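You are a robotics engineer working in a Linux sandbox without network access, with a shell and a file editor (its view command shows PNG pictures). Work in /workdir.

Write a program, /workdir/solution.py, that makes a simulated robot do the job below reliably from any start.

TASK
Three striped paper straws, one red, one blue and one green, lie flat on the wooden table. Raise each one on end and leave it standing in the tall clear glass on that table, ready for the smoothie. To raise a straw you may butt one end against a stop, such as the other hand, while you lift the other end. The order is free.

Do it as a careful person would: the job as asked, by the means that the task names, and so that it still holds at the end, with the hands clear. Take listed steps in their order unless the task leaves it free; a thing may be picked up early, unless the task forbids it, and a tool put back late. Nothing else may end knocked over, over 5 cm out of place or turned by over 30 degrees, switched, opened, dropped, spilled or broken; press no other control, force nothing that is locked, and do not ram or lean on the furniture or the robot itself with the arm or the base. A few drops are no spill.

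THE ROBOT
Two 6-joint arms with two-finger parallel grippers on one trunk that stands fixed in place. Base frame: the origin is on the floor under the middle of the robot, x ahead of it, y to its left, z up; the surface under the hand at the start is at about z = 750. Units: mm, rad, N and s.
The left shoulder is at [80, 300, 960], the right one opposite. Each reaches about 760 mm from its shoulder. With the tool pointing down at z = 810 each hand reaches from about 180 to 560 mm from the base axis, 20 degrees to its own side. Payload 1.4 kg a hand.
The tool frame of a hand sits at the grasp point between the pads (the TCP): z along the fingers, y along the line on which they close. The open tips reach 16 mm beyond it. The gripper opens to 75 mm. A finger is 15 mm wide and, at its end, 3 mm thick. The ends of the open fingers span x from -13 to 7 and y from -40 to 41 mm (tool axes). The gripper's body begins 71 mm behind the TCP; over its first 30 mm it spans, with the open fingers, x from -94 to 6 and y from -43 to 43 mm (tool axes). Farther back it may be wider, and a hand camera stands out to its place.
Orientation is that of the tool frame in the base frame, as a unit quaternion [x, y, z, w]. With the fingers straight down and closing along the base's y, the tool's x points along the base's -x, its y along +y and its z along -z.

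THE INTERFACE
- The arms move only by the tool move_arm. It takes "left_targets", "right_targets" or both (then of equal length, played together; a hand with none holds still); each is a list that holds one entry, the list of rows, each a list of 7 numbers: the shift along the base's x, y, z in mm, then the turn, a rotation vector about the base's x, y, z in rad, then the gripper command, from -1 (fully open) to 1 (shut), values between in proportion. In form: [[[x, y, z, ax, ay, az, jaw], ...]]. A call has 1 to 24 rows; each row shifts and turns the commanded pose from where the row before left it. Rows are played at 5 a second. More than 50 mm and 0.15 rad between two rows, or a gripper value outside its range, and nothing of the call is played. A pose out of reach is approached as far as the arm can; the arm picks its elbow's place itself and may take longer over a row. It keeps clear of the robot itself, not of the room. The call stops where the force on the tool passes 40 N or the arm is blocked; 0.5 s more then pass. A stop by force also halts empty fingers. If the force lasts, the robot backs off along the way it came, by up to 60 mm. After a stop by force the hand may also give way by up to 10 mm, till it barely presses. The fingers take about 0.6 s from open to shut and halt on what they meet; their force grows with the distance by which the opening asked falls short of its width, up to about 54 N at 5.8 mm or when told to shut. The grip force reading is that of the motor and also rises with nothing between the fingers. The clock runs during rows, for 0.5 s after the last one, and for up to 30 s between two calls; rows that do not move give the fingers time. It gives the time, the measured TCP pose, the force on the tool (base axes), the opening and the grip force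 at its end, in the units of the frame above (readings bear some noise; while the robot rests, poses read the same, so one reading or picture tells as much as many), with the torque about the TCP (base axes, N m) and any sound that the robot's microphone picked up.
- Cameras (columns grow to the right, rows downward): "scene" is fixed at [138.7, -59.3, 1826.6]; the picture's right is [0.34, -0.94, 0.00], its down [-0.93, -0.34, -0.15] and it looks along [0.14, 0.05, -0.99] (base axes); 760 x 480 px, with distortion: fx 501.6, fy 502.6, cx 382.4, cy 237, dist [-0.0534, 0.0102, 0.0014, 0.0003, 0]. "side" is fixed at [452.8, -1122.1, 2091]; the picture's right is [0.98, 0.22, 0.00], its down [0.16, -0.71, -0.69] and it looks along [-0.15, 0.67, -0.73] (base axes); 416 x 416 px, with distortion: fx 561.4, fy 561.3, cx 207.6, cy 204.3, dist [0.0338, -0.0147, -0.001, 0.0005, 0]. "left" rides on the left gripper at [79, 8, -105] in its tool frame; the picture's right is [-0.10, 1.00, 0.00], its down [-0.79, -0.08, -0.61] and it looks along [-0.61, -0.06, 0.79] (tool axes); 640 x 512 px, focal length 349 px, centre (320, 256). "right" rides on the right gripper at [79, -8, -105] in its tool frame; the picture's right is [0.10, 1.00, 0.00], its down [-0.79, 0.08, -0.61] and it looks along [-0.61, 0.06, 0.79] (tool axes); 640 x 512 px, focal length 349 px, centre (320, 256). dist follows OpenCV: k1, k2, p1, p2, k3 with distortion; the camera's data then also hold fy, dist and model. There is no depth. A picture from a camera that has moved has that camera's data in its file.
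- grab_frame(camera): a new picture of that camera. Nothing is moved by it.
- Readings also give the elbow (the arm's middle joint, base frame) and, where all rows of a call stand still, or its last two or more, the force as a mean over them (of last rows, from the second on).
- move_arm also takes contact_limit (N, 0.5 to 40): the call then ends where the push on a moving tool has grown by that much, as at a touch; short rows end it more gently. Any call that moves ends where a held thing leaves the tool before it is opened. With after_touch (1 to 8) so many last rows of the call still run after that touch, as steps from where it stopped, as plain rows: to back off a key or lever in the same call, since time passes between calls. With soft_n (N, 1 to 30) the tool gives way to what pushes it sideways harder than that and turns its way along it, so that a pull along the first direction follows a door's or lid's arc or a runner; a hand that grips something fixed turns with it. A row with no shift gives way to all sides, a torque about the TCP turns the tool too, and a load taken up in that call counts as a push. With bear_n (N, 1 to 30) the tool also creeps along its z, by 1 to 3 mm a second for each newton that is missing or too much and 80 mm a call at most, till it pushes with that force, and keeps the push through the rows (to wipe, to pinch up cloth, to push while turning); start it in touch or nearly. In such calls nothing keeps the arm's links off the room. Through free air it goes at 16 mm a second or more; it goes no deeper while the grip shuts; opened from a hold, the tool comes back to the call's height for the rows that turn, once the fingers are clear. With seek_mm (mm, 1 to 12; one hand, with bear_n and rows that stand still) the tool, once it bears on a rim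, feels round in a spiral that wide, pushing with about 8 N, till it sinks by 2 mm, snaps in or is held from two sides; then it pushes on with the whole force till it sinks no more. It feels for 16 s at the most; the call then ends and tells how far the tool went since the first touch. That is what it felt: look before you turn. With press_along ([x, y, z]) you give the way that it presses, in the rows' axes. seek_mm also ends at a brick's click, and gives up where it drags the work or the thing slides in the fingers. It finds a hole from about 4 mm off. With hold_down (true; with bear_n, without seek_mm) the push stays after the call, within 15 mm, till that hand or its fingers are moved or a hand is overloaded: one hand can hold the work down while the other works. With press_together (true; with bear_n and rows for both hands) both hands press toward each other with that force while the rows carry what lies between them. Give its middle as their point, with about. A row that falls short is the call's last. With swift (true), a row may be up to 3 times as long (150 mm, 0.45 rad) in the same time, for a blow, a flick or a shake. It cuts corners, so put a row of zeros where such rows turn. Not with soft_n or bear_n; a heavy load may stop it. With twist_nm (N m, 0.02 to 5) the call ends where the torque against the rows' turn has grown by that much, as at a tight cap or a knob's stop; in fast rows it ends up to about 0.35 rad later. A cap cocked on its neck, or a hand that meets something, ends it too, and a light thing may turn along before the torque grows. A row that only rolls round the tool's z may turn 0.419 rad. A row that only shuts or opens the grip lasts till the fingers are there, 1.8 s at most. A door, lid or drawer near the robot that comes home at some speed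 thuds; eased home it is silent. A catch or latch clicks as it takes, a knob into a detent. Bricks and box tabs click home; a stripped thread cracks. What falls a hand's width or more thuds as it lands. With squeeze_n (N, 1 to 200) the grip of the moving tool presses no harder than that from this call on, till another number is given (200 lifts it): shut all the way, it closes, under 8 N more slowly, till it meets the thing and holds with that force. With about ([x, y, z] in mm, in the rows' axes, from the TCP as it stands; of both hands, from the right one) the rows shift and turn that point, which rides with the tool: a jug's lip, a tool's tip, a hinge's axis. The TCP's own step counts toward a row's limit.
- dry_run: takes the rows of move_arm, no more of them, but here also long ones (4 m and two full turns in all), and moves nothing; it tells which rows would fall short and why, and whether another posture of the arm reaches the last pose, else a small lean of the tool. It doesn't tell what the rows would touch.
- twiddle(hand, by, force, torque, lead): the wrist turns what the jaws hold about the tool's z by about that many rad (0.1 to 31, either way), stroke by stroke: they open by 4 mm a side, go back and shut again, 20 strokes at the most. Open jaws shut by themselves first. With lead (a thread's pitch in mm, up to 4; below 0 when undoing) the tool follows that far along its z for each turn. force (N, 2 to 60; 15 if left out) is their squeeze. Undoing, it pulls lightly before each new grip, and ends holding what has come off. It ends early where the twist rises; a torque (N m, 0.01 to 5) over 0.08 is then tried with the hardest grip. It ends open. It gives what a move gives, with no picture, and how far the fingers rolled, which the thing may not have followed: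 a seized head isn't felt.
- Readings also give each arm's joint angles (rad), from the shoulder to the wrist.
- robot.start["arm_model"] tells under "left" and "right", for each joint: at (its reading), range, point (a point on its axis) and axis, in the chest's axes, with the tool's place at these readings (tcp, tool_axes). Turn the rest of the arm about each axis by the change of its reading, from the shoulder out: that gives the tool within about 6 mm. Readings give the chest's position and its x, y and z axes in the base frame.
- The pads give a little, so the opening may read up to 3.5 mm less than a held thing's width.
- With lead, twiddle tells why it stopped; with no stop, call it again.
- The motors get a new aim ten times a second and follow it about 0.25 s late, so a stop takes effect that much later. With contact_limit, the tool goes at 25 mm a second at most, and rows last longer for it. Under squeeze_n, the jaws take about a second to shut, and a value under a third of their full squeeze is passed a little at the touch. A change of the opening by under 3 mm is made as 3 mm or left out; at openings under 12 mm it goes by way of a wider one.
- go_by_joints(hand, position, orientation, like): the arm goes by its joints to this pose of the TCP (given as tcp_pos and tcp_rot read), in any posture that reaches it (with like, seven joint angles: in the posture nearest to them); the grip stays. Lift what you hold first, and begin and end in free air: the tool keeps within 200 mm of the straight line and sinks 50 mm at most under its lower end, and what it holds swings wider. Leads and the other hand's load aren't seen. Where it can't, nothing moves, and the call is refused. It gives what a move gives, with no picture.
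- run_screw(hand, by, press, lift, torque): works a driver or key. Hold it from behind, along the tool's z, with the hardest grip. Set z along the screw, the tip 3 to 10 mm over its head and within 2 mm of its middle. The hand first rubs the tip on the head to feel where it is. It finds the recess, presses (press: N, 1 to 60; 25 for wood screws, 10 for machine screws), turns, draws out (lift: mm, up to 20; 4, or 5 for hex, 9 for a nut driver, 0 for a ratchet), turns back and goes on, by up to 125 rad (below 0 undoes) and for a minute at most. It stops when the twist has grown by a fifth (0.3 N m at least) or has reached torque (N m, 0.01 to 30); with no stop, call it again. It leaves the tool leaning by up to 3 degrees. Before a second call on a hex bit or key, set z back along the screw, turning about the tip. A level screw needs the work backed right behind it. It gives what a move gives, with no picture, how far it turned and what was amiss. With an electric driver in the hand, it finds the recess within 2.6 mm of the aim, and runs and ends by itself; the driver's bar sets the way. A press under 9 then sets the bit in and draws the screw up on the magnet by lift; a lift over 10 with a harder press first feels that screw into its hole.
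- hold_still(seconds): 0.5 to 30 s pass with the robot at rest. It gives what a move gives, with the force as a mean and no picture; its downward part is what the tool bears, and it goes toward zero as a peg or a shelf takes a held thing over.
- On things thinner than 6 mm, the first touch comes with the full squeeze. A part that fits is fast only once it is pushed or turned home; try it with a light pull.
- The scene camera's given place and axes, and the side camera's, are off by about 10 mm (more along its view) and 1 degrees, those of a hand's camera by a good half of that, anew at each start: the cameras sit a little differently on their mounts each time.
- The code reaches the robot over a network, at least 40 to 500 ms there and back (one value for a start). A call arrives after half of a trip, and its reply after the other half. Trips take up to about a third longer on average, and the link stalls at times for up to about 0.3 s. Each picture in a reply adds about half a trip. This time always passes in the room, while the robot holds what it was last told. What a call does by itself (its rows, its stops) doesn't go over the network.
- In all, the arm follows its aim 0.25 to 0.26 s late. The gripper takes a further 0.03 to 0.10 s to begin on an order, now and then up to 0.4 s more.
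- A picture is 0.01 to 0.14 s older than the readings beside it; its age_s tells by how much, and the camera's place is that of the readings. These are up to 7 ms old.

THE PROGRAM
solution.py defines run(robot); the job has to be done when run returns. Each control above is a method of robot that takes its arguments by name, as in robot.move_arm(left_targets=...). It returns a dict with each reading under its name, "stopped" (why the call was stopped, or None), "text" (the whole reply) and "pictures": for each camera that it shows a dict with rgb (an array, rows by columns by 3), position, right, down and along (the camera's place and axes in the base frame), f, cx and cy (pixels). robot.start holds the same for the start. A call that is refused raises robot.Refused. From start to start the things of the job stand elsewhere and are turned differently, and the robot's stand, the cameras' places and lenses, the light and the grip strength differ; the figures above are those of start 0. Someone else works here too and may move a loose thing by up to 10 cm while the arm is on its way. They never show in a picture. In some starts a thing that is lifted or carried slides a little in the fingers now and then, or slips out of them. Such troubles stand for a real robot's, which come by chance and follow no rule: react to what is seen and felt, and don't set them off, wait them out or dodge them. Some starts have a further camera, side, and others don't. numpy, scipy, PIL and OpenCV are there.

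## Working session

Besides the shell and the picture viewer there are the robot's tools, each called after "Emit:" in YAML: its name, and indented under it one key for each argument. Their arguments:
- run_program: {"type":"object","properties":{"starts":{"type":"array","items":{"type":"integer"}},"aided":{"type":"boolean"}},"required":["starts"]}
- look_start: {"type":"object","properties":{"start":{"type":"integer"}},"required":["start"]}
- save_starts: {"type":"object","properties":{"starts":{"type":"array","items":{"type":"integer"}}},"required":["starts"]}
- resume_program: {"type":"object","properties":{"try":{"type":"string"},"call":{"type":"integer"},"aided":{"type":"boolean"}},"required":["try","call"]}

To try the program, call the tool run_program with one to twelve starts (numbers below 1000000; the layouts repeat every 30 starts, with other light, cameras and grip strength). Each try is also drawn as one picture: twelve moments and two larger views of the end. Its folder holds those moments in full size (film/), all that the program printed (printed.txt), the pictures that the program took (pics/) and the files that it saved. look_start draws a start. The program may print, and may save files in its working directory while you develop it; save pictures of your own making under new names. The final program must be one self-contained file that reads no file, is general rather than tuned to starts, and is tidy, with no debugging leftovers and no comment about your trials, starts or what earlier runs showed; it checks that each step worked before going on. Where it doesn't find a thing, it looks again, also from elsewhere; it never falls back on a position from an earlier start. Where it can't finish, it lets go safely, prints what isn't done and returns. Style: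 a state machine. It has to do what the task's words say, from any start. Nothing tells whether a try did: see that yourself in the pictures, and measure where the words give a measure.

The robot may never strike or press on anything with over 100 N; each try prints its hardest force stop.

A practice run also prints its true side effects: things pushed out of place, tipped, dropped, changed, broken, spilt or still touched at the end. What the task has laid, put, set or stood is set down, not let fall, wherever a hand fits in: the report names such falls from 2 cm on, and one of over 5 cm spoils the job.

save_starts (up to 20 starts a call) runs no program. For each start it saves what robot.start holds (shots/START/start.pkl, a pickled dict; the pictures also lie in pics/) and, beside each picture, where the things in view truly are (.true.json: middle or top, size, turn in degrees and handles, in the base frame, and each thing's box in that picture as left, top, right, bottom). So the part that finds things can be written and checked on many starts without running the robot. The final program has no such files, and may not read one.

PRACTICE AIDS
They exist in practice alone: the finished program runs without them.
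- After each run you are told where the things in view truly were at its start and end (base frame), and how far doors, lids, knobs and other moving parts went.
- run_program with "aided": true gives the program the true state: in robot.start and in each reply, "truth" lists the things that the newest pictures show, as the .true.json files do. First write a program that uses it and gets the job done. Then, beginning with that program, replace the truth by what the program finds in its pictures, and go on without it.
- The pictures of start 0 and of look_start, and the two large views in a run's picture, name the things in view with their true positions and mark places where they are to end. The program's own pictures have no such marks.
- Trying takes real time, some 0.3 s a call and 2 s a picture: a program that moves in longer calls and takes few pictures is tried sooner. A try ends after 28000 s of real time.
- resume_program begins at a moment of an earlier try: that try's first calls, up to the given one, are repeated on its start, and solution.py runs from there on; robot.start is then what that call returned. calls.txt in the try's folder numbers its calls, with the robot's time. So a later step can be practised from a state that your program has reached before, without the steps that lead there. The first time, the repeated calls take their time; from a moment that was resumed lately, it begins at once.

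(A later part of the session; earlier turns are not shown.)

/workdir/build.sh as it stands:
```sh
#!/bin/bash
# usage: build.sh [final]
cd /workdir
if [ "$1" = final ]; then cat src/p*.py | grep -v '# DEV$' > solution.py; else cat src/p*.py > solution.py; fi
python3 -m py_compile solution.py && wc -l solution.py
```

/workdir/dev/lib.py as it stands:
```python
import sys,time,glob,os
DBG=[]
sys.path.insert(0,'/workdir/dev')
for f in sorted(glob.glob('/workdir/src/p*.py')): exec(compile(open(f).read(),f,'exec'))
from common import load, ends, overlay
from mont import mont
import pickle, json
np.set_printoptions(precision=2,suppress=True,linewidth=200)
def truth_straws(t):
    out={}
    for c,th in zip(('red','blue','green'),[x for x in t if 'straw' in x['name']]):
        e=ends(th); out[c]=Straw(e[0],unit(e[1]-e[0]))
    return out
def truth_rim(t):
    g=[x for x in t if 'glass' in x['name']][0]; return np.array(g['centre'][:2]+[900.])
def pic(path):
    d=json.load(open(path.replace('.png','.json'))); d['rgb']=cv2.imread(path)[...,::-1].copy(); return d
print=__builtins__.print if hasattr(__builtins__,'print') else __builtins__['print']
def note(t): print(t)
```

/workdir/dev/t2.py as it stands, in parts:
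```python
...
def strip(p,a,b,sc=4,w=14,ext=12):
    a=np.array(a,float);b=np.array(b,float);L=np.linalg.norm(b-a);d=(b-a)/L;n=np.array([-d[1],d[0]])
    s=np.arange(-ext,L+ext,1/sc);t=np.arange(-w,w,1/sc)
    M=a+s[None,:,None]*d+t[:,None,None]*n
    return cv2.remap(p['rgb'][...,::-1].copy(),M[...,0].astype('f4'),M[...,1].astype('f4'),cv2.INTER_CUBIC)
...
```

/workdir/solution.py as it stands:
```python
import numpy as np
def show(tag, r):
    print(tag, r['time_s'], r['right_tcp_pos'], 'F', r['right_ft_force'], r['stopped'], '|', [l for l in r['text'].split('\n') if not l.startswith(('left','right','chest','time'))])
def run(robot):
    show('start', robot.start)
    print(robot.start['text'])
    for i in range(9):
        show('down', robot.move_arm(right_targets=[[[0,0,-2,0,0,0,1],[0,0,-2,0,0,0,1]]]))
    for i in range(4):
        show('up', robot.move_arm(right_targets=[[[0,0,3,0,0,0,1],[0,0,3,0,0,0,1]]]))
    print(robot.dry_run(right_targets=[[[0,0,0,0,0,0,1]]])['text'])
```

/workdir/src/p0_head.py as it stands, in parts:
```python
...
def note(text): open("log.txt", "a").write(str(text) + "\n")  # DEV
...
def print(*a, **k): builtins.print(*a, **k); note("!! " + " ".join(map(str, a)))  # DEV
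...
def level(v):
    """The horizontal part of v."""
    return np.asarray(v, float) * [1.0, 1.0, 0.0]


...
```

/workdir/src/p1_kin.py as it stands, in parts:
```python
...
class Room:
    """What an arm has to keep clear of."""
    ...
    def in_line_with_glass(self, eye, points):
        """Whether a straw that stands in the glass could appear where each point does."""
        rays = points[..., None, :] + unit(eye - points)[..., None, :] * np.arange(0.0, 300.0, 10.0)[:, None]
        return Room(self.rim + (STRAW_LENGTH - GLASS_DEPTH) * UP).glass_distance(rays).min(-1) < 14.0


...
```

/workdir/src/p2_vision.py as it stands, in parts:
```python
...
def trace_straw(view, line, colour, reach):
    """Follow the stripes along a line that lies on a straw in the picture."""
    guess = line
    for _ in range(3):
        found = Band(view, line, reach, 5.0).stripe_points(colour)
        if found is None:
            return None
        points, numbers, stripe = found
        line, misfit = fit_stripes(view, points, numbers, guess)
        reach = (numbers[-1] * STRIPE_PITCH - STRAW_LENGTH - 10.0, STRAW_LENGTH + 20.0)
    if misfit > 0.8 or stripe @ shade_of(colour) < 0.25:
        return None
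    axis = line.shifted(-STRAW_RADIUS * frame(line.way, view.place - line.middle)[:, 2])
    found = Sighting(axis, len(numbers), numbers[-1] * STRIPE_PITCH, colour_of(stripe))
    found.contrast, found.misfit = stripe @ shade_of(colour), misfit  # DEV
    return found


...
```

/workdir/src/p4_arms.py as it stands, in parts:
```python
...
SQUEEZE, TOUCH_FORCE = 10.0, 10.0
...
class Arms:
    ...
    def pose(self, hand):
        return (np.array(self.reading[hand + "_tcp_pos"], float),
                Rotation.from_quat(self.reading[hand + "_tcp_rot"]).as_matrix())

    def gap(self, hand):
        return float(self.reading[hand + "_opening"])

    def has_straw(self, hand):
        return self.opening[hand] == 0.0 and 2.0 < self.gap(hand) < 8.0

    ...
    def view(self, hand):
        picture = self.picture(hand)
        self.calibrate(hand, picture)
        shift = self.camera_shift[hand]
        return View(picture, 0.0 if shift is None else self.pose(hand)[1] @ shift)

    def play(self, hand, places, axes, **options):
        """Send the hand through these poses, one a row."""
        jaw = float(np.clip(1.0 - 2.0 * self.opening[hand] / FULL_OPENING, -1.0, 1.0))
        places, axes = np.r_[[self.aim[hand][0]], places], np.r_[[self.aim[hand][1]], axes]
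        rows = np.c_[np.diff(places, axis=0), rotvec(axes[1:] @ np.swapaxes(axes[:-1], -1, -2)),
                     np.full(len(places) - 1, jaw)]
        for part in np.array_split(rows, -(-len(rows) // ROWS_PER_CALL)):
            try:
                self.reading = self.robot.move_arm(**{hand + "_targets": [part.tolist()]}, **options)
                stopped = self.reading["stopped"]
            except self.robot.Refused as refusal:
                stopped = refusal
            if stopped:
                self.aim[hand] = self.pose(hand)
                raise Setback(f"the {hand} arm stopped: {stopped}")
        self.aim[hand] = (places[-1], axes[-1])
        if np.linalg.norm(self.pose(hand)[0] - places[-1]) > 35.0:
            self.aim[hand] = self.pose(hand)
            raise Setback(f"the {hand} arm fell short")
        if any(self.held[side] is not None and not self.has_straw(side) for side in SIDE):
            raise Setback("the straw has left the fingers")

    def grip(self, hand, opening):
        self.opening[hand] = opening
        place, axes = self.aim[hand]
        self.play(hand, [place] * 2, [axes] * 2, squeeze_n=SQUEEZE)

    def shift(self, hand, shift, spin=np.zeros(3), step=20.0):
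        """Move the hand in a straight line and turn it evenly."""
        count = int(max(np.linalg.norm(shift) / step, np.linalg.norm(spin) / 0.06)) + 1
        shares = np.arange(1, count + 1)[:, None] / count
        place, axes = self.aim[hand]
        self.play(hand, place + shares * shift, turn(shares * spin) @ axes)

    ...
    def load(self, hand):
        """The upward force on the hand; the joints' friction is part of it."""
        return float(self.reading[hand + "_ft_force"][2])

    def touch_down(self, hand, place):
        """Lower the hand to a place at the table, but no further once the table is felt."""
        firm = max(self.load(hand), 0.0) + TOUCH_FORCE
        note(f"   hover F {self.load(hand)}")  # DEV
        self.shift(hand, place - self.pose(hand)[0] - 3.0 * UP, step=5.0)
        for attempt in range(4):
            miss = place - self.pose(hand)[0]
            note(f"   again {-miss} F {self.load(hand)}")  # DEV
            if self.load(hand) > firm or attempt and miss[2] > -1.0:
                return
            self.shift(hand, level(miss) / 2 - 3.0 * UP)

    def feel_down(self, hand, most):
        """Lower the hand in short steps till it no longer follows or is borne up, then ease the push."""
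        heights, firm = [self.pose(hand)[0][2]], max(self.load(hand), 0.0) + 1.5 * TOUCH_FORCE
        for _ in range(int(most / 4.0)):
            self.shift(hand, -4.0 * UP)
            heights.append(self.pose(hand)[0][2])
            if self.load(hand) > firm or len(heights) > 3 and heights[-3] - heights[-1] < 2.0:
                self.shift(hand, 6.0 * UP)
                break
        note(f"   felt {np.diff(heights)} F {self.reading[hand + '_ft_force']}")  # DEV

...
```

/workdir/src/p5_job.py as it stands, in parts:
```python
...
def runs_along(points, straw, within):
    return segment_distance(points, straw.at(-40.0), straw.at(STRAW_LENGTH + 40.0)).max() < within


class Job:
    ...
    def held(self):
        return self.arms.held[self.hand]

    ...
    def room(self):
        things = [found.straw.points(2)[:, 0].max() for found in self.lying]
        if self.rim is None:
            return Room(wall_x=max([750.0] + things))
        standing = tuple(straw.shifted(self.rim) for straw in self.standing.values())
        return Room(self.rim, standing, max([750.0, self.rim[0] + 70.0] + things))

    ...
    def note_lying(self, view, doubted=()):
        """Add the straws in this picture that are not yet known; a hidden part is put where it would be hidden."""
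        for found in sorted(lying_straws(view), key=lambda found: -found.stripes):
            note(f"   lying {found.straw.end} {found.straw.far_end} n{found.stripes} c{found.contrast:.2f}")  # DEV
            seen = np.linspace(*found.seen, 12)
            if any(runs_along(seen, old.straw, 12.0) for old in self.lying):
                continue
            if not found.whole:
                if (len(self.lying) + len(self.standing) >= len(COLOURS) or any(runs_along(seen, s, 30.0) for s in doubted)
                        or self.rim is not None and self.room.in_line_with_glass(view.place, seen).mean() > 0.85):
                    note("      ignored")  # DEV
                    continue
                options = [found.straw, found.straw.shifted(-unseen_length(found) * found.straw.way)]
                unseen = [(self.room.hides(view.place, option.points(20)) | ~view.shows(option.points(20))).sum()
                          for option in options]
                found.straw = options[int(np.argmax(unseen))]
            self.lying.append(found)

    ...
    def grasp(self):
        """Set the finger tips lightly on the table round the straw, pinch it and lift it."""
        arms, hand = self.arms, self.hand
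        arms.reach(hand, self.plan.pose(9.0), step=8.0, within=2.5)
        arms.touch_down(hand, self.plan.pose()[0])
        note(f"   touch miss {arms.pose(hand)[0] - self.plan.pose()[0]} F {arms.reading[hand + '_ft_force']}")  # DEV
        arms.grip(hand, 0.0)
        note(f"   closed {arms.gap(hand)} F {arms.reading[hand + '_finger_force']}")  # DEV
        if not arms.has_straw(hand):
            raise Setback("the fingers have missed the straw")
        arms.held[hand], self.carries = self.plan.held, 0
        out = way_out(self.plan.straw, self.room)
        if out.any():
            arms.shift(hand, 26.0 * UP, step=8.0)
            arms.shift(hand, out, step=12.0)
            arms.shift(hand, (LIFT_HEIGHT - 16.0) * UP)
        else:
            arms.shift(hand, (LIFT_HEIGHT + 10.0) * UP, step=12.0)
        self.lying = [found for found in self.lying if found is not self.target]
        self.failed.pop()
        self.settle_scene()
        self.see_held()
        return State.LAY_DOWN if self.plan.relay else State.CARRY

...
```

Emit:
resume_program:
  try: "012_start39"
  call: 186

```text
start 39: the program ran to its end; ended at 323 s after 14 calls; force stops 0; side effects: glass of straws straw1 is still touched; picture: runs/014_start39/film.png
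truly, at the start (base frame, mm): paper straw middle [673.0, -279.0, 753.0], turned 173.0 degrees; tall glass middle [772.0, -19.0, 825.0], turned 23.0 degrees; paper straw middle [607.0, 146.0, 753.0], turned 88.0 degrees; paper straw middle [453.0, -68.0, 753.0], turned 147.0 degrees
truly, at the end (base frame, mm): paper straw middle [770.0, -5.0, 862.0], turned 97.0 degrees; tall glass middle [772.0, -19.0, 825.0], turned 23.0 degrees; paper straw middle [778.0, 1.0, 862.0], turned 80.0 degrees; paper straw middle [782.0, -36.0, 862.0], turned -71.0 degrees; banana middle [858.0, 250.0, 769.0], turned 90.0 degrees
start 307.3 [748.3, -2.5, 982.6] F [0.9, 0.5, -0.4] None | []
time_s: 307.3
left_tcp_pos: [673.5, 77.6, 1021.2]
left_tcp_rot: [-0.346, 0.76, -0.525, 0.166]
left_ft_force: [-7.2, 0.9, -0.6]
left_torque: [0.07, 0.03, 0.06]
left_opening: 74.6
left_finger_force: 0.0
left_joint angles: [0.143, 0.927, 0.0, 0.888, 0.264, 0.939, 1.375]
left_elbow: [288.9, 266.9, 1119.0]
right_tcp_pos: [748.3, -2.5, 982.6]
right_tcp_rot: [-0.151, 0.677, 0.094, 0.714]
right_ft_force: [0.9, 0.5, -0.4]
right_torque: [0.02, 0.05, 0.03]
right_opening: 5.2
right_finger_force: 12.6
right_joint angles: [0.431, 1.152, 0.0, 0.855, -0.475, 1.651, -0.091]
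right_elbow: [297.1, -190.8, 1067.1]
right joints allow a turn about the tool's z of: [2.094, -1.92]
chest position: [-0.0, -0.0, 960.0]
chest axes: [[1.0, 0.0, 0.0], [0.0, 1.0, 0.0], [0.0, 0.0, 1.0]]
down 308.5 [748.8, -2.3, 979.2] F [0.4, -1.2, 1.0] None | []
down 309.6 [749.1, -2.5, 976.9] F [-1.3, 0.0, 2.1] None | []
down 310.8 [748.8, -2.7, 971.8] F [0.8, 0.2, 1.3] None | []
down 311.9 [749.1, -2.4, 969.7] F [-2.1, -0.3, 1.0] None | []
down 313.1 [749.2, -2.1, 959.1] F [-8.2, -3.7, 2.2] None | []
down 314.2 [749.5, -1.6, 958.4] F [-8.0, -2.7, 1.3] None | []
down 315.3 [749.9, -1.7, 958.4] F [-3.6, -2.5, 1.9] None | []
down 316.4 [750.0, -1.5, 957.9] F [-7.4, -3.4, 2.3] None | []
down 317.6 [750.4, -1.6, 957.7] F [-0.4, -1.4, 2.9] None | []
up 318.7 [750.4, -1.5, 958.1] F [-1.7, -1.0, 1.4] None | []
up 319.9 [750.4, -1.4, 959.0] F [5.0, 2.3, -0.3] None | []
up 321.1 [750.4, -1.5, 959.2] F [-1.1, -1.2, -0.4] None | []
up 322.2 [750.5, -1.4, 959.8] F [0.3, -0.6, -0.4] None | []
every row is in reach
```

```bash
cd /workdir && ./build.sh; ls runs/012_start39; cat runs/012_start39/printed.txt | head; sed -n 186,197p runs/012_start39/calls.txt
```

```text
1670 solution.py
calls.txt
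film
film.png
log.txt
pics
printed.txt
solution.py
lower: the right arm fell short
All straws stand in the glass.
186 307.3 s move_arm
187 308.3 s move_arm
188 309.4 s move_arm
189 310.3 s move_arm
190 311.2 s move_arm
191 312.2 s move_arm
192 313.1 s move_arm
193 314.1 s move_arm
194 315.0 s move_arm
195 315.9 s move_arm
196 317.3 s move_arm
197 319.2 s move_arm
```

```bash
cd /workdir && python3 - <<'E'
p='src/p4_arms.py'
s=open(p).read()
s=s.replace('''        places, axes = np.r_[[self.aim[hand][0]], places], np.r_[[self.aim[hand][1]], axes]
''','''        lag = np.linalg.norm(self.pose(hand)[0] - self.aim[hand][0])
        places, axes = np.r_[[self.aim[hand][0]], places], np.r_[[self.aim[hand][1]], axes]
''')
s=s.replace('''        if np.linalg.norm(self.pose(hand)[0] - places[-1]) > 35.0:
''','''        open("lag.txt", "a").write(f"{self.reading['time_s']} {hand} {self.pose(hand)[0]} lag {places[-1] - self.pose(hand)[0]} F {self.reading[hand + '_ft_force']} gap {self.gap(hand)}\\n")  # DEV
        if np.linalg.norm(self.pose(hand)[0] - places[-1]) > min(lag + 35.0, 60.0):
''')
a=s.index("    def touch_down(self")
b=s.index("    def feel_down(self")
s=s[:a]+'''    def touch_down(self, hand, place):
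        """Lower the hand to a place at the table, no further than till the table is felt, then ease the push."""
        firm = max(self.load(hand), 0.0) + TOUCH_FORCE
        lead = (self.aim[hand][0] - self.pose(hand)[0])[2]
        note(f"   hover F {self.load(hand)}")  # DEV
        self.shift(hand, place - self.pose(hand)[0] - 3.0 * UP, step=5.0)
        for attempt in range(4):
            miss = place - self.pose(hand)[0]
            note(f"   again {-miss} F {self.load(hand)}")  # DEV
            if self.load(hand) > firm or attempt and miss[2] > -1.0:
                break
            self.shift(hand, level(miss) / 2 - 3.0 * UP)
        overdrive = lead - (self.aim[hand][0] - self.pose(hand)[0])[2]
        if self.load(hand) > TOUCH_FORCE / 2:
            self.shift(hand, overdrive * (1.0 - 0.3 * TOUCH_FORCE / self.load(hand)) * UP)
        note(f"   overdrive {overdrive:.1f}")  # DEV

'''+s[b:]
open(p,'w').write(s)

p='src/p5_job.py'
s=open(p).read()
s=s.replace('''        if not arms.has_straw(hand):
            arms.held[hand] = None
            if arms.opening[hand] == 0.0:
                arms.grip(hand, RELEASE_OPENING)
''','''        if not arms.has_straw(hand):
            arms.held[hand] = None
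        if self.held is None and arms.gap(hand) < RELEASE_OPENING - 4.0:
            arms.grip(hand, RELEASE_OPENING)
''')
s=s.replace('''            if not found.whole:
                if (len(self.lying) + len(self.standing) >= len(COLOURS) or any(runs_along(seen, s, 30.0) for s in doubted)
                        or self.rim is not None and self.room.in_line_with_glass(view.place, seen).mean() > 0.85):
                    note("      ignored")  # DEV
                    continue
''','''            if self.rim is not None and self.room.in_line_with_glass(view.place, seen).mean() > 0.85:
                note("      ignored")  # DEV
                continue
            if not found.whole:
                if len(self.lying) + len(self.standing) >= len(COLOURS) or any(runs_along(seen, s, 30.0) for s in doubted):
                    note("      ignored")  # DEV
                    continue
''')
s=s.replace('''note(f"   closed {arms.gap(hand)} F {arms.reading[hand + '_finger_force']}")''','''note(f"   closed {arms.gap(hand)} F {arms.reading[hand + '_finger_force']} load {arms.load(hand)} z {(arms.pose(hand)[0] - self.plan.pose()[0])[2]:.1f}")''')
open(p,'w').write(s)
p='src/p1_kin.py'
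s=open(p).read()
s=s.replace("np.arange(0.0, 300.0, 10.0)[:, None]\n        return Room(self.rim +","np.arange(0.0, 500.0, 10.0)[:, None]\n        return Room(self.rim +")
open(p,'w').write(s)
E
./build.sh; grep "   lying" runs/0{08,09,10,11,12}_*/log.txt | awk '{c=substr($NF,2); if (c<0.5) print}' ; cat dev/t7.py
```

```text
1679 solution.py
runs/008_start9/log.txt:   lying [844.4 -16.9 753. ] [1041.1  -27.5  753. ] n12 c0.33
runs/008_start9/log.txt:   lying [857.3 -44.  753. ] [1054.1  -53.8  753. ] n12 c0.32
runs/008_start9/log.txt:   lying [845.2 -29.4 753. ] [1041.8  -41.   753. ] n13 c0.33
runs/008_start9/log.txt:   lying [862.5 -14.4 753. ] [1059.3  -22.6  753. ] n10 c0.33
runs/009_start8/log.txt:   lying [ 166.4 -324.6  753. ] [ 164.7 -127.6  753. ] n9 c0.40
runs/009_start8/log.txt:   lying [ 154.3 -406.   753. ] [ 153. -209.  753.] n14 c0.37
runs/009_start8/log.txt:   lying [ 150.5 -335.3  753. ] [ 149.6 -138.3  753. ] n9 c0.39
runs/009_start9/log.txt:   lying [854.1  -5.7 753. ] [1050.9  -16.   753. ] n12 c0.46
runs/009_start9/log.txt:   lying [839.6 -19.3 753. ] [1036.4  -28.6  753. ] n11 c0.49
runs/012_start19/log.txt:   lying [ 548.7 -431.8  753. ] [ 741.4 -472.6  753. ] n22 c0.27
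runs/012_start19/log.txt:   lying [ 532.1 -426.9  753. ] [ 725.  -466.9  753. ] n21 c0.25
from lib import *
for s in range(40):
    st,t=load(s); v=View(st['pictures']['scene']); T=truth_straws(t)
    t0=time.time(); r,sc=ring_search(v,TABLE_MIDDLE+GLASS_HEIGHT*UP,TABLE_REACH); t1=time.time()
    off=(r-truth_rim(t))[:2]
    S=lying_straws(v); line=f'{s} {t1-t0:.1f}/{time.time()-t1:.1f}s rim {np.round(off)} {sc:.3f} '
    for g in S:
        c=min(T,key=lambda c:segment_distance(g.straw.at(g.span/2),T[c].end,T[c].far_end))
        line+=f"| {g.colour[0]}{'' if c==g.colour else '!'+c[0]} n{g.stripes}/{g.span/STRIPE_PITCH+1:.0f} c{g.contrast:.2f} {np.round((g.straw.middle-T[c].middle)[:2]-off)} "
    print(line)
```

```bash
cd /workdir && python3 dev/t7.py 2>/dev/null | grep -o "n[0-9]*/[0-9]* c[0-9.]*" | sort -k2 | head -12; grep -h "   lying" runs/0{08,09,10,11,12}_*/log.txt | awk '{c=substr($NF,2); if (c>=0.5 && c<0.58) print}' | head -8; ls runs/012_start19/pics | grep png | sed -n 52,72p | tr '\n' ' '
```

```text
n9/11 c0.38
n9/9 c0.44
n22/22 c0.51
n22/22 c0.54
n22/22 c0.56
n22/22 c0.60
n21/22 c0.62
n22/22 c0.63
n21/21 c0.65
n22/22 c0.65
n22/22 c0.65
n22/22 c0.65
   lying [ 577.2 -253.2  753. ] [ 772.9 -275.6  753. ] n22 c0.56
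   lying [ 581.2 -252.   753. ] [ 776.9 -274.4  753. ] n22 c0.56
   lying [ 594.2 -278.8  753. ] [ 789.9 -301.2  753. ] n22 c0.56
   lying [ 577.2 -253.1  753. ] [ 772.9 -275.6  753. ] n22 c0.56
   lying [ 580.8 -252.1  753. ] [ 776.5 -274.6  753. ] n22 c0.56
   lying [ 593.9 -280.1  753. ] [ 789.6 -302.6  753. ] n22 c0.55
   lying [ 578.2 -248.2  753. ] [ 773.9 -270.7  753. ] n22 c0.56
   lying [329.7  69.7 753. ] [499.3 169.9 753. ] n22 c0.56
174_left.png 179_right.png 181_right.png 184_right.png 186_right.png 188_right.png 190_right.png 195_right.png 197_scene.png 200_left.png 202_left.png 208_right.png 209_right.png 214_left.png 216_left.png 218_left.png 221_left.png 223_left.png 225_left.png 229_right.png 232_right.png 
```

```bash
cd /workdir && sed -i 's/if misfit > 0.8 or stripe @ shade_of(colour) < 0.25:/if misfit > 0.8 or stripe @ shade_of(colour) < 0.32:/' src/p2_vision.py && ./build.sh
```

```text
1679 solution.py
```

Emit:
run_program:
  starts: [19,40,41,42,43,44,45,46,47,48,58,59]

```text
start 19: the program ran to its end; ended at 273 s after 158 calls; force stops 0; side effects: none; picture: runs/015_start19/film.png
truly, at the start (base frame, mm): paper straw middle [279.0, -91.0, 753.0], turned 70.0 degrees; tall glass middle [447.0, -13.0, 825.0], turned 23.0 degrees; paper straw middle [378.0, 239.0, 753.0], turned -154.0 degrees; paper straw middle [202.0, 132.0, 753.0], turned -103.0 degrees; banana middle [560.0, 350.0, 769.0], turned 90.0 degrees
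truly, at the end (base frame, mm): paper straw middle [457.0, 4.0, 862.0], turned 69.0 degrees; tall glass middle [447.0, -13.0, 825.0], turned 23.0 degrees; paper straw middle [444.0, -34.0, 862.0], turned 77.0 degrees; paper straw middle [455.0, -31.0, 862.0], turned 103.0 degrees
All straws stand in the glass.

start 40: the program ran to its end; ended at 275 s after 192 calls; force stops 0; side effects: none; picture: runs/015_start40/film.png
truly, at the start (base frame, mm): paper straw middle [389.0, -168.0, 753.0], turned -180.0 degrees; tall glass middle [491.0, -52.0, 825.0], turned -54.0 degrees; paper straw middle [416.0, 202.0, 753.0], turned 62.0 degrees; paper straw middle [289.0, -22.0, 753.0], turned -12.0 degrees; banana middle [600.0, 331.0, 769.0], turned 90.0 degrees
truly, at the end (base frame, mm): paper straw middle [499.0, -64.0, 859.0], turned 85.0 degrees; tall glass middle [491.0, -52.0, 825.0], turned -54.0 degrees; paper straw middle [493.0, -73.0, 862.0], turned 83.0 degrees; paper straw middle [496.0, -30.0, 862.0], turned -89.0 degrees
All straws stand in the glass.

start 41: the program ran to its end; ended at 253 s after 160 calls; force stops 0; side effects: none; picture: runs/015_start41/film.png
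truly, at the start (base frame, mm): paper straw middle [466.0, -175.0, 753.0], turned -110.0 degrees; tall glass middle [685.0, 41.0, 825.0], turned 164.0 degrees; paper straw middle [547.0, 277.0, 753.0], turned 76.0 degrees; paper straw middle [421.0, 49.0, 753.0], turned 41.0 degrees
truly, at the end (base frame, mm): paper straw middle [686.0, 62.0, 862.0], turned -83.0 degrees; tall glass middle [685.0, 41.0, 825.0], turned 164.0 degrees; paper straw middle [698.0, 55.0, 862.0], turned -122.0 degrees; paper straw middle [697.0, 26.0, 862.0], turned 139.0 degrees
All straws stand in the glass.

start 42: the program ran to its end; ended at 259 s after 164 calls; force stops 0; side effects: none; picture: runs/015_start42/film.png
truly, at the start (base frame, mm): paper straw middle [408.0, -2.0, 753.0], turned -8.0 degrees; tall glass middle [314.0, 136.0, 825.0], turned -165.0 degrees; paper straw middle [404.0, 355.0, 753.0], turned 61.0 degrees; paper straw middle [235.0, 234.0, 753.0], turned -3.0 degrees; banana middle [600.0, 404.0, 769.0], turned 90.0 degrees
truly, at the end (base frame, mm): paper straw middle [323.0, 154.0, 862.0], turned 74.0 degrees; tall glass middle [314.0, 136.0, 825.0], turned -165.0 degrees; paper straw middle [313.0, 116.0, 862.0], turned -103.0 degrees; paper straw middle [323.0, 116.0, 862.0], turned -78.0 degrees
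All straws stand in the glass.

start 43: the program ran to its end; ended at 288 s after 159 calls; force stops 0; side effects: none; picture: runs/015_start43/film.png
truly, at the start (base frame, mm): paper straw middle [434.0, 18.0, 753.0], turned 105.0 degrees; tall glass middle [366.0, 169.0, 825.0], turned 4.0 degrees; paper straw middle [447.0, 319.0, 753.0], turned 101.0 degrees; paper straw middle [255.0, 175.0, 753.0], turned 121.0 degrees; banana middle [650.0, 366.0, 769.0], turned 90.0 degrees
truly, at the end (base frame, mm): paper straw middle [376.0, 186.0, 862.0], turned -122.0 degrees; tall glass middle [366.0, 169.0, 825.0], turned 4.0 degrees; paper straw middle [368.0, 148.0, 862.0], turned -78.0 degrees; paper straw middle [365.0, 153.0, 862.0], turned 98.0 degrees
All straws stand in the glass.

start 44: the program ran to its end; ended at 255 s after 157 calls; force stops 0; side effects: none; picture: runs/015_start44/film.png
truly, at the start (base frame, mm): paper straw middle [328.0, -112.0, 753.0], turned -41.0 degrees; tall glass middle [361.0, 180.0, 825.0], turned -134.0 degrees; paper straw middle [295.0, 314.0, 753.0], turned -14.0 degrees; paper straw middle [277.0, 118.0, 753.0], turned 103.0 degrees; banana middle [600.0, 391.0, 769.0], turned 90.0 degrees
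truly, at the end (base frame, mm): paper straw middle [368.0, 199.0, 862.0], turned 83.0 degrees; tall glass middle [361.0, 180.0, 825.0], turned -134.0 degrees; paper straw middle [360.0, 160.0, 862.0], turned -101.0 degrees; paper straw middle [376.0, 167.0, 862.0], turned 125.0 degrees
All straws stand in the glass.

start 45: the program ran to its end; ended at 239 s after 158 calls; force stops 0; side effects: none; picture: runs/015_start45/film.png
truly, at the start (base frame, mm): paper straw middle [500.0, -54.0, 753.0], turned 136.0 degrees; tall glass middle [518.0, 134.0, 825.0], turned 36.0 degrees; paper straw middle [296.0, 271.0, 753.0], turned 7.0 degrees; paper straw middle [258.0, 53.0, 753.0], turned -130.0 degrees; banana middle [650.0, 403.0, 769.0], turned 90.0 degrees
truly, at the end (base frame, mm): paper straw middle [518.0, 154.0, 862.0], turned 98.0 degrees; tall glass middle [518.0, 134.0, 825.0], turned 36.0 degrees; paper straw middle [525.0, 119.0, 862.0], turned -62.0 degrees; paper straw middle [527.0, 114.0, 862.0], turned 105.0 degrees
All straws stand in the glass.

start 46: the program ran to its end; ended at 303 s after 152 calls; force stops 0; side effects: none; picture: runs/015_start46/film.png
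truly, at the start (base frame, mm): paper straw middle [303.0, -395.0, 753.0], turned 70.0 degrees; tall glass middle [583.0, -153.0, 825.0], turned 44.0 degrees; paper straw middle [319.0, 18.0, 753.0], turned -28.0 degrees; paper straw middle [277.0, -150.0, 753.0], turned -37.0 degrees; banana middle [650.0, 117.0, 769.0], turned 90.0 degrees
truly, at the end (base frame, mm): paper straw middle [593.0, -136.0, 862.0], turned -115.0 degrees; tall glass middle [583.0, -153.0, 825.0], turned 44.0 degrees; paper straw middle [584.0, -132.0, 862.0], turned 85.0 degrees; paper straw middle [599.0, -164.0, 862.0], turned -37.0 degrees
All straws stand in the glass.

start 47: the program ran to its end; ended at 295 s after 205 calls; force stops 0; side effects: none; picture: runs/015_start47/film.png
truly, at the start (base frame, mm): paper straw middle [592.0, -212.0, 753.0], turned -172.0 degrees; tall glass middle [615.0, 4.0, 825.0], turned 83.0 degrees; paper straw middle [506.0, 232.0, 753.0], turned 136.0 degrees; paper straw middle [438.0, -29.0, 753.0], turned 156.0 degrees; banana middle [767.0, 300.0, 769.0], turned 90.0 degrees
truly, at the end (base frame, mm): paper straw middle [618.0, -16.0, 862.0], turned -83.0 degrees; tall glass middle [615.0, 4.0, 825.0], turned 83.0 degrees; paper straw middle [627.0, -14.0, 862.0], turned 121.0 degrees; paper straw middle [626.0, 23.0, 862.0], turned 59.0 degrees
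All straws stand in the glass.

start 48: the program ran to its end; ended at 298 s after 190 calls; force stops 0; side effects: none; picture: runs/015_start48/film.png
truly, at the start (base frame, mm): paper straw middle [476.0, -21.0, 753.0], turned -168.0 degrees; tall glass middle [429.0, 72.0, 825.0], turned 53.0 degrees; paper straw middle [368.0, 362.0, 753.0], turned 20.0 degrees; paper straw middle [231.0, 148.0, 753.0], turned 97.0 degrees; banana middle [650.0, 440.0, 769.0], turned 90.0 degrees
truly, at the end (base frame, mm): paper straw middle [428.0, 93.0, 862.0], turned -87.0 degrees; tall glass middle [429.0, 72.0, 825.0], turned 53.0 degrees; paper straw middle [435.0, 52.0, 862.0], turned -73.0 degrees; paper straw middle [444.0, 84.0, 862.0], turned -141.0 degrees
All straws stand in the glass.

start 58: the program ran to its end; ended at 289 s after 202 calls; force stops 0; side effects: none; picture: runs/015_start58/film.png
truly, at the start (base frame, mm): paper straw middle [340.0, -247.0, 753.0], turned -84.0 degrees; tall glass middle [434.0, -79.0, 825.0], turned 80.0 degrees; paper straw middle [409.0, 162.0, 753.0], turned 179.0 degrees; paper straw middle [252.0, -83.0, 753.0], turned 178.0 degrees; banana middle [600.0, 163.0, 769.0], turned 90.0 degrees
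truly, at the end (base frame, mm): paper straw middle [443.0, -61.0, 862.0], turned 60.0 degrees; tall glass middle [434.0, -79.0, 825.0], turned 80.0 degrees; paper straw middle [441.0, -99.0, 862.0], turned 80.0 degrees; paper straw middle [417.0, -83.0, 861.0], turned -12.0 degrees
All straws stand in the glass.

start 59: the program ran to its end; ended at 292 s after 190 calls; force stops 0; side effects: none; picture: runs/015_start59/film.png
truly, at the start (base frame, mm): paper straw middle [449.0, -193.0, 753.0], turned 57.0 degrees; tall glass middle [470.0, -33.0, 825.0], turned 94.0 degrees; paper straw middle [406.0, 193.0, 753.0], turned 92.0 degrees; paper straw middle [306.0, 20.0, 753.0], turned 124.0 degrees; banana middle [632.0, 250.0, 769.0], turned 90.0 degrees
truly, at the end (base frame, mm): paper straw middle [467.0, -13.0, 862.0], turned 100.0 degrees; tall glass middle [470.0, -33.0, 825.0], turned 94.0 degrees; paper straw middle [478.0, -51.0, 862.0], turned -72.0 degrees; paper straw middle [484.0, -19.0, 862.0], turned -132.0 degrees
All straws stand in the glass.
```

```bash
cd /workdir; python3 dev/scan.py runs/015_* | cut -c1-170; grep -h -B3 "closed" runs/015_*/log.txt | grep -E "again|overdrive|closed|touch" | cut -c1-70 | paste - - - - | sort -k18 -n | cut -c1-220 | tail -50; awk '{print}' runs/015_*/lag.txt | python3 -c "
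import sys,re,numpy as np
R=[]
for l in sys.stdin:
    m=re.findall(r'\[(.*?)\]',l); v=[np.array([float(x) for x in re.findall(r'-?\d+\.?\d*',k)]) for k in m]; R.append((np.linalg.norm(v[1]),np.linalg.norm(v[2]),l.strip()))
for r in sorted(R)[-6:]: print(r[2])
for r in sorted(R,key=lambda r:r[1])[-8:]: print(r[2])
"
```

```text
015_start19
  l p0 t0 o20 c0.0 g14:42 g10:6 g10:3 T0,3,F6 H16/-0° H18/0° A4 U18r23d7 U18r0d4m2 I17z-0d0m2 I17z2d0m2 F7 D136 ov26 =1
  r p0 t0 o20 c0.2 r12:10 r10:8 r10:3 T0,-0,F5 H12/-3° H13/-3° A2 U17r18d20 U20r-1d1m1 I19z-1d0m2 I19z1d0m1 F8 D141 ov20 =2
  l p0 t0 o20 c0.2 b11:17 b11:8 b11:5 T1,4,F3 H17/-4° H18/-5° A2 U17r19d17 U19r-0d1m1 I18z0d0m1 I18z3d0m2 F8 D138 ov22 =3
015_start40
  r p0 t0 o20 c0.0 r13:26 r9:2 r9:2 T1,-0,F3 H13/1° H12/1° A2 U19r-18d11 U21r1d1m1 I19z-1d0m0 I19z-1d1m2 F9 D141 ov21 =1
  l p0 t0 o20 c0.3 b13:10 b11:4 b11:3 T1,0,F4 H13/-0° H13/-0° A2 U18r-15d10 U19r-0d3m5 I16z-1d1m4 I16z3d0m3 F7 D137 ov19 =2
  r p0 t0 o100 RELAY c4.6 g15:20 g17:3 g18:4 T1,-0,F4 H12/-0° [178] LAY_DOWN F8
  r p0 t0 o20 c0.1 g13:18 g9:3 g9:2 T1,0,F6 H13/1° H12/0° A1 U19r-17d4 U19r-0d3m2 I19z1d1m0 I19z2d1m2 F10 D138 ov20 =3
015_start41
  l p0 t0 o20 c0.2 g13:5 g11:2 g11:2 T1,0,F4 H14/-0° H13/0° A4 U18r6d12 U18r0d4m3 I17z0d1m0 I18z3d0m1 F7 D137 ov20 =1
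  l p0 t0 o20 c0.1 b14:6 b11:2 b11:1 T1,-0,F3 H12/-0° H12/1° A2 U18r7d8 U18r1d1m1 I17z-2d1m2 I17z-1d0m2 F6 D134 ov21 =2
  r p0 t5 o20 c0.5 r12:11 r11:5 r11:3 T0,2,F4 H14/-1° H14/-1° A1 U17r6d12 U19r-1d1m1 I18z2d1m2 I21z3d0m1 F9 D144 ov18 =3
015_start42
  l p10 t0 o20 c2.5 g14:21 g10:7 g11:2 T1,3,F6 H15/13° H16/13° A2 U19r-13d21 U22r1d1m3 I21z-1d0m3 I18z-1d1m0 F7 D137 ov21 =1
  r p0 t-10 o20 c3.4 r10:2 r8:6 r9:2 T1,3,F4 H15/-5° H14/-4° A2 U18r1d6 U19r0d2m2 I18z0d0m1 I18z2d0m1 F7 D138 ov20 =2
  l p10 t0 o20 c4.3 b14:2 b11:4 b11:2 T2,2,F4 H13/11° H14/14° A3 U19r-12d15 U22r-10d1m5 I21z-0d1m2 I17z2d1m3 F9 D142 ov10 =3
015_start43
  r p0 t0 o20 c0.4 r10:29 r11:3 r11:2 T1,1,F4 H14/-0° H17/3° A3 U22r-22d18 U22r1d0m1 I20z-2d1m0 I20z-0d0m1 F9 D141 ov21 =1
  l p0 t0 o20 c1.4 b13:3 b11:5 b11:2 T1,1,F3 H14/1° H15/1° A4 U18r-6d12 U20r-1d2m5 I17z0d1m4 I18z2d0m1 F6 D134 ov18 =2
  l p10 t0 o20 c2.2 g9:16 g11:3 g11:2 T3,2,F6 H15/12° H16/12° A4 U19r-9d11 U19r-2d1m2 I18z0d0m1 I19z1d0m1 F7 D136 ov17 =3
015_start44
  r p0 t0 o20 c0.2 r13:11 r10:3 r10:1 T1,-0,F4 H13/-1° H14/-1° A2 U18r-13d5 U19r-0d3m4 I18z-0d1m1 I18z1d1m0 F8 D140 ov20 =1
  l p10 t0 o20 c2.7 g14:21 g10:5 g10:3 T3,2,F3 H14/12° H15/12° A2 U18r-12d14 U19r-4d4m5 I19z-0d2m1 I19z2d1m2 F7 D136 ov16 =2
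  l p10 t0 o20 c2.9 b8:17 b9:6 b9:2 T2,1,F5 H14/12° H15/12° A2 U18r-19d5 U22r-2d3m5 I20z-0d0m2 I19z0d0m1 F7 D138 ov18 =3
015_start45
  l p0 t0 o20 c0.0 g13:35 g11:5 g11:3 T1,3,F6 H15/-2° H16/-3° A9 U17r12d13 U19r0d1m2 I18z-0d0m1 I18z1d1m1 F7 D136 ov20 =1
  l p0 t0 o20 c0.4 b12:14 b11:6 b11:4 T1,3,F4 H14/-3° H16/-3° A8 U16r9d14 U19r-1d1m4 I18z-0d0m2 I19z0d0m1 F8 D139 ov19 =2
  r p0 t5 o20 c0.5 r12:28 r10:8 r10:5 T2,0,F4 H14/-1° H13/-0° A4 U19r-37d18 U19r-1d2m5 I17z0d1m2 I18z2d1m2 F8 D140 ov6 =3
015_start46
  r p0 t0 o20 c0.2 r12:16 r11:3 r11:2 T1,-0,F6 H13/1° H14/2° A3 U19r-10d15 U20r0d1m2 I19z-0d0m2 I19z0d0m2 F8 D141 ov20 =1
  r p0 t0 o20 c0.2 g12:11 g10:4 g10:2 T0,-0,F2 H11/1° H14/1° A1 U19r-19d7 U19r1d2m2 I19z0d0m3 I19z1d0m1 F8 D139 ov20 =2
  r p0 t0 o20 c0.2 b12:13 b10:3 b10:2 T1,-0,F4 H12/1° H13/1° A1 U19r-18d7 U19r1d1m3 I17z0d1m3 I18z3d1m1 F8 D140 ov20 =3
015_start47
  l p-10 t0 o20 c0.6 b15:25 b10:4 b10:2 T2,4,F4 H15/-8° H17/-8° A2 U19r-10d6 U19r1d2m1 I19z0d1m2 I19z1d0m2 F7 D135 ov20 =1
  r p0 t0 o20 c1.2 g13:5 g11:2 g11:2 T2,1,F5 H14/0° H15/0° A2 U15r10d9 U19r-10d3m2 I19z-0d0m1 I19z1d0m3 F8 D142 ov10 =2
  r p-10 t0 o130 RELAY c5.5 r22:6 r22:3 r22:3 T1,2,F4 [188] LAY_DOWN F8
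  l p0 t0 o20 c0.0 r14:7 r10:4 r10:2 T1,-0,F4 H13/3° H14/3° A2 U19r-14d6 U19r-0d1m1 I17z1d1m1 I19z3d1m1 F8 D139 ov19 =3
015_start48
  l p0 t0 o20 c0.1 b15:22 b11:1 b11:2 T1,-1,F4 H11/0° H13/1° A3 U17r-7d6 U19r-1d1m2 I18z-0d0m0 I18z1d0m1 F7 D137 ov19 =1
  l p0 t0 o20 c0.8 g14:15 g11:2 g11:0 T0,-1,F4 H13/0° H12/0° A2 U17r-5d0 U19r-0d1m2 I17z-0d0m0 I19z1d0m1 F7 D135 ov20 =2
  r p-10 t-5 o100 RELAY c5.5 r21:12 r18:5 r18:3 T2,0,F3 H14/-9° [194] LAY_DOWN F9
  r p0 t0 o20 c0.0 r12:7 r10:6 r9:1 T2,-1,F3 H12/-1° H12/-1° A2 U19r-11d5 U19r0d1m2 I17z-1d0m3 I18z2d0m1 F7 D138 ov20 =3
015_start58
  r p0 t0 o20 c0.0 r16:25 r11:4 r11:2 T1,2,F6 H15/1° H15/1° A2 U20r-20d14 U20r-0d2m3 I20z-0d0m1 I19z0d0m1 F9 D142 ov20 =1
  l p0 t5 o20 c0.8 b11:11 b10:2 b10:1 T1,-1,F2 H12/1° H11/1° A2 U18r3d3 U18r0d2m0 I17z0d0m2 I14z3d0m2 F7 D135 ov20 =2
  l p10 t5 o130 RELAY c9.2 g20:10 g22:4 g21:1 T1,2,F5 H14/10° [191] LAY_DOWN F8
  l p0 t0 o20 c0.0 g12:8 g10:2 g10:1 T1,-1,F4 H12/-0° H13/-0° A2 U18r1d3 U19r0d3m2 I18z0d1m1 I19z2d0m2 F7 D136 ov20 =3
015_start59
  l p0 t0 o20 c0.0 b11:20 b11:2 b10:2 T1,-0,F4 H14/1° H15/2° A2 U19r-3d15 U21r-0d1m1 I20z0d0m3 I20z0d1m1 F6 D132 ov20 =1
  l p0 t0 o20 c0.7 g14:5 g11:2 g11:2 T1,0,F4 H14/-1° H15/-0° A2 U19r-5d5 U19r-0d0m3 I18z0d0m1 I19z1d0m1 F7 D136 ov20 =2
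  r p0 t0 o100 RELAY c4.6 r17:13 r19:4 r19:2 T2,-0,F4 H11/-0° [189] LAY_DOWN F8
  r p0 t0 o20 c0.5 r11:9 r10:3 r10:2 T0,-0,F5 H13/-2° H13/-2° A2 U18r2d8 U19r0d2m4 I19z0d1m1 I19z1d1m1 F9 D143 ov20 =3
   again [ 1.8 -2.8  1.3] F 4.7	   overdrive 15.9	   touch miss [ 1.7 -2.5  1.7] F [3.2, -5.8, 2.9]	   closed 5.0 F 13.4 load 0.9 z 1.5
   again [ 1.  -1.1  1.3] F 7.9	   overdrive 16.1	   touch miss [ 1.  -1.   1.9] F [5.1, -3.9, 5.0]	   closed 5.0 F 14.2 load 4.6 z 0.7
   again [ 0.2 -0.2 -1.3] F 6.0	   overdrive 4.7	   touch miss [ 0.3 -0.1 -1.2] F [0.4, -2.1, 4.5]	   closed 5.1 F 12.5 load 3.7 z -1.2
   again [ 0.1  0.4 -0.3] F 5.0	   overdrive 5.7	   touch miss [ 0.1  0.4 -0.3] F [-1.4, -1.0, 5.0]	   closed 4.7 F 11.9 load 5.0 z -0.4
   again [ 1.2 -1.   2.9] F 6.3	   overdrive 17.8	   touch miss [ 1.3 -0.9  3.5] F [-2.1, -0.9, 3.7]	   closed 4.8 F 11.7 load 1.9 z 1.8
   again [ 0.9 -0.5  0.1] F 5.8	   overdrive 6.1	   touch miss [ 0.9 -0.5  0.4] F [1.0, -0.8, 3.8]	   closed 5.1 F 7.1 load 5.1 z 0.0
   again [ 1.7 -0.4  0.7] F 4.6	   overdrive 6.7	   touch miss [ 1.7 -0.4  0.7] F [3.1, -0.8, 4.6]	   closed 5.0 F 12.5 load 4.2 z 0.4
   again [ 0.7 -0.2 -0.7] F 3.9	   overdrive 5.3	   touch miss [ 0.7 -0.2 -0.7] F [3.4, -0.6, 3.9]	   closed 4.8 F 13.6 load 5.0 z -0.8
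   again [ 0.1 -0.7 -0.6] F 8.0	   overdrive 5.4	   touch miss [ 0.1 -0.7 -0.4] F [0.0, -0.4, 5.7]	   closed 5.0 F 14.8 load 3.2 z -0.5
   again [ 0.7 -0.6  2.9] F 14.0	   overdrive 14.9	   touch miss [ 0.5 -0.7  3.2] F [2.0, -0.1, 5.5]	   closed 4.8 F 13.4 load 5.4 z 3.2
   again [ 0.8 -0.7  0.2] F 4.4	   overdrive 6.2	   touch miss [ 0.8 -0.7  0.2] F [0.9, -0.1, 4.4]	   closed 5.3 F 6.8 load 4.6 z -0.1
   again [ 1.6 -2.6  0.9] F 9.5	   overdrive 12.9	   touch miss [ 0.9 -2.4  2. ] F [3.9, -5.1, 5.5]	   closed 5.3 F 7.1 load 5.7 z 1.8
   again [-0.   0.2 -0.4] F 6.3	   overdrive 5.6	   touch miss [-0.   0.1 -0.1] F [-0.6, -0.1, 2.5]	   closed 5.0 F 14.2 load 4.3 z -0.2
   again [-0.   1.1  0.2] F 7.9	   overdrive 6.2	   touch miss [-0.   1.1  0.4] F [1.3, 1.3, 5.5]	   closed 5.0 F 12.9 load 3.5 z 0.1
   again [-0.1 -0.2  3.5] F 18.3	   overdrive 6.5	   touch miss [-0.3 -0.2  3.4] F [1.0, 1.5, 5.9]	   closed 4.7 F 12.8 load 3.1 z 3.4
   again [-0.2  0.1 -0.4] F 4.6	   overdrive 5.6	   touch miss [-0.2  0.1 -0.4] F [0.3, 0.1, 4.6]	   closed 4.8 F 12.8 load 4.5 z -0.2
   again [-0.2 -1.  -0.1] F 4.2	   overdrive 5.9	   touch miss [-0.2 -1.  -0.1] F [1.1, -1.7, 4.2]	   closed 5.0 F 12.5 load 5.1 z -0.1
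   again [-0.5  0.3 -0.3] F 3.0	   overdrive 5.7	   touch miss [-0.5  0.3 -0.3] F [-7.0, 1.7, 3.0]	   closed 4.9 F 13.5 load 2.9 z -0.5
   again [-0.9  0.4 -0.3] F 5.7	   overdrive 5.7	   touch miss [-1.   0.5 -0.1] F [-4.2, -1.0, 4.2]	   closed 4.8 F 11.8 load 4.5 z 0.0
   again [-1.1  0.2 -0.1] F 5.7	   overdrive 5.9	   touch miss [-1.2  0.   0.4] F [-1.5, 0.8, 3.7]	   closed 5.0 F 13.2 load 2.6 z -0.3
   again [-1.3 -0.8  0.1] F 2.9	   overdrive 6.1	   touch miss [-1.3 -0.8  0.1] F [-5.5, -4.3, 2.9]	   closed 4.7 F 13.8 load 2.5 z -0.2
   again [-1.5  0.2  1.4] F 5.9	   overdrive 16.3	   touch miss [1.2 0.4 1.9] F [-12.1, -1.3, 3.7]	   closed 4.8 F 11.5 load 4.7 z 1.8
   again [-1.8 -1.6 -0.3] F 4.1	   overdrive 5.7	   touch miss [-1.8 -1.6 -0.3] F [-5.6, -1.7, 4.1]	   closed 5.0 F 11.2 load 4.2 z -0.1
   again [0.6 0.2 2.2] F 11.8	   overdrive 17.1	   touch miss [0.6 0.1 2.6] F [2.3, 0.0, 4.3]	   closed 4.8 F 13.3 load 4.7 z 2.2
   again [0.6 0.9 0.5] F 5.2	   overdrive 6.5	   touch miss [0.6 0.6 0.9] F [0.8, -0.2, 3.4]	   closed 5.0 F 13.7 load 3.2 z 0.7
   again [0.7 0.5 4.1] F 6.3	   overdrive 19.0	   touch miss [0.6 0.1 4.4] F [4.3, 0.2, 2.9]	   closed 4.7 F 11.7 load 2.9 z 3.8
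   again [0.9 0.2 1.1] F 12.2	   overdrive 10.1	   touch miss [0.8 0.3 1.8] F [1.6, -1.1, 5.8]	   closed 4.8 F 14.5 load 4.7 z 1.5
   again [1.2 1.7 0.4] F 3.5	   overdrive 6.4	   touch miss [1.2 1.7 0.4] F [1.2, 0.5, 3.5]	   closed 5.3 F 6.4 load 2.2 z -0.1
   again [1.2 1.8 0.8] F 4.7	   overdrive 6.8	   touch miss [1.2 1.8 0.8] F [-0.3, 0.4, 4.7]	   closed 4.8 F 11.7 load 6.1 z 0.2
   again [1.7 0.3 2.1] F 13.1	   overdrive 14.1	   touch miss [0.8 0.6 3.3] F [2.6, 1.7, 5.8]	   closed 5.0 F 10.9 load 4.6 z 1.8
   again [2.3 1.2 0.7] F 6.4	   overdrive 12.7	   touch miss [1.7 0.8 1.5] F [6.1, 3.4, 4.2]	   closed 5.3 F 7.8 load 4.0 z 1.4
   again [ 0.9  0.7 -1.3] F 4.4	   overdrive 4.7	   touch miss [ 0.9  0.7 -1.3] F [-0.5, 0.4, 4.4]	   closed 5.1 F 14.2 load 2.9 z -1.2
   again [ 0.9  0.2 -0.7] F 6.7	   overdrive 5.3	   touch miss [ 0.9  0.3 -0.3] F [1.3, 0.5, 3.9]	   closed 4.8 F 12.7 load 4.5 z -0.7
   again [ 0.1  1.  -0.5] F 3.2	   overdrive 5.5	   touch miss [ 0.1  1.  -0.5] F [-2.9, 0.6, 3.2]	   closed 5.0 F 8.6 load 2.5 z -0.8
   again [ 0.3 -0.9 -0.5] F 6.1	   overdrive 5.5	   touch miss [ 0.3 -0.9 -0.3] F [-0.2, 0.6, 4.0]	   closed 5.0 F 12.6 load 4.4 z -0.6
   again [ 1.7  0.4 -1.2] F 3.1	   overdrive 4.8	   touch miss [ 1.7  0.4 -1.2] F [0.7, 0.9, 3.1]	   closed 4.7 F 13.0 load 2.8 z -1.4
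   again [ 1.  -0.1  2.5] F 7.7	   overdrive 17.4	   touch miss [ 0.9 -0.2  2.9] F [5.9, 1.2, 3.6]	   closed 5.0 F 12.6 load 3.7 z 0.2
   again [-1.4  0.5 -1. ] F 2.1	   overdrive 5.0	   touch miss [-1.4  0.5 -1. ] F [-6.1, 2.0, 2.1]	   closed 5.0 F 14.1 load 1.9 z -0.7
   again [ 0.8  0.5 -0.6] F 6.8	   overdrive 5.4	   touch miss [ 0.8  0.4 -0.2] F [2.3, 2.6, 4.0]	   closed 5.0 F 12.9 load 2.9 z -0.6
   again [0.9 0.  0.9] F 6.3	   overdrive 6.9	   touch miss [ 0.9 -0.1  1.3] F [2.5, -0.9, 4.2]	   closed 5.0 F 13.9 load 2.7 z 0.9
   again [-0.4 -0.1  1.7] F 6.7	   overdrive 16.7	   touch miss [-0.3 -0.1  2. ] F [-5.4, -2.0, 4.3]	   closed 4.9 F 13.9 load 3.6 z 1.6
183.1 left [226.  -82.9 770.8] lag [ -6.2   3.8 -21.1] F [5.0, -3.1, 8.4] gap 26.6
113.0 right [487.8 -17.9 770.8] lag [ -6.    0.4 -21.5] F [5.2, 0.8, 7.7] gap 25.7
182.4 right [ 561.7 -216.1  765.3] lag [  2.4  -2.4 -22.5] F [-8.9, -0.1, 8.6] gap 26.9
191.0 right [ 492.8 -103.7  766.6] lag [ -0.6  -2.8 -23.6] F [-1.8, -1.3, 7.9] gap 26.2
29.2 left [561.9 171.5 768.1] lag [ -3.4   6.9 -23.3] F [3.3, -2.0, 8.3] gap 26.3
113.9 right [487.7 -17.9 770.7] lag [ -6.4   0.5 -24.4] F [4.9, 0.4, 7.5] gap 25.7
193.8 right [463.1  28.8 924.7] lag [-1.7  0.9 -3.5] F [-9.2, -9.2, -2.9] gap 4.9
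202.4 right [ 584.   101.4 1210.4] lag [-4.8 -0.2 11.1] F [10.0, 6.8, 5.7] gap 4.9
28.5 left [317.1 228.2 766.2] lag [ -6.3  -3.4 -17.2] F [0.0, 3.4, 13.1] gap 26.1
27.4 left [306.7 118.2 766.2] lag [ -3.5   3.  -16.8] F [-0.6, 1.0, 14.0] gap 25.8
100.9 left [373.7 281.9 765.7] lag [ -4.    0.5 -20.2] F [-2.2, -0.1, 14.1] gap 26.7
216.2 right [ 687.    35.5 1086.5] lag [ 0.5 -1.  -1.1] F [-13.9, -5.5, -3.4] gap 4.9
215.2 right [ 686.8   34.7 1083.9] lag [ 1.2 -0.4 -3. ] F [-16.2, -7.3, -2.2] gap 4.9
26.6 left [219.5 210.3 764.8] lag [-2.   0.2 -8. ] F [-3.1, 5.1, 18.3] gap 25.9
```

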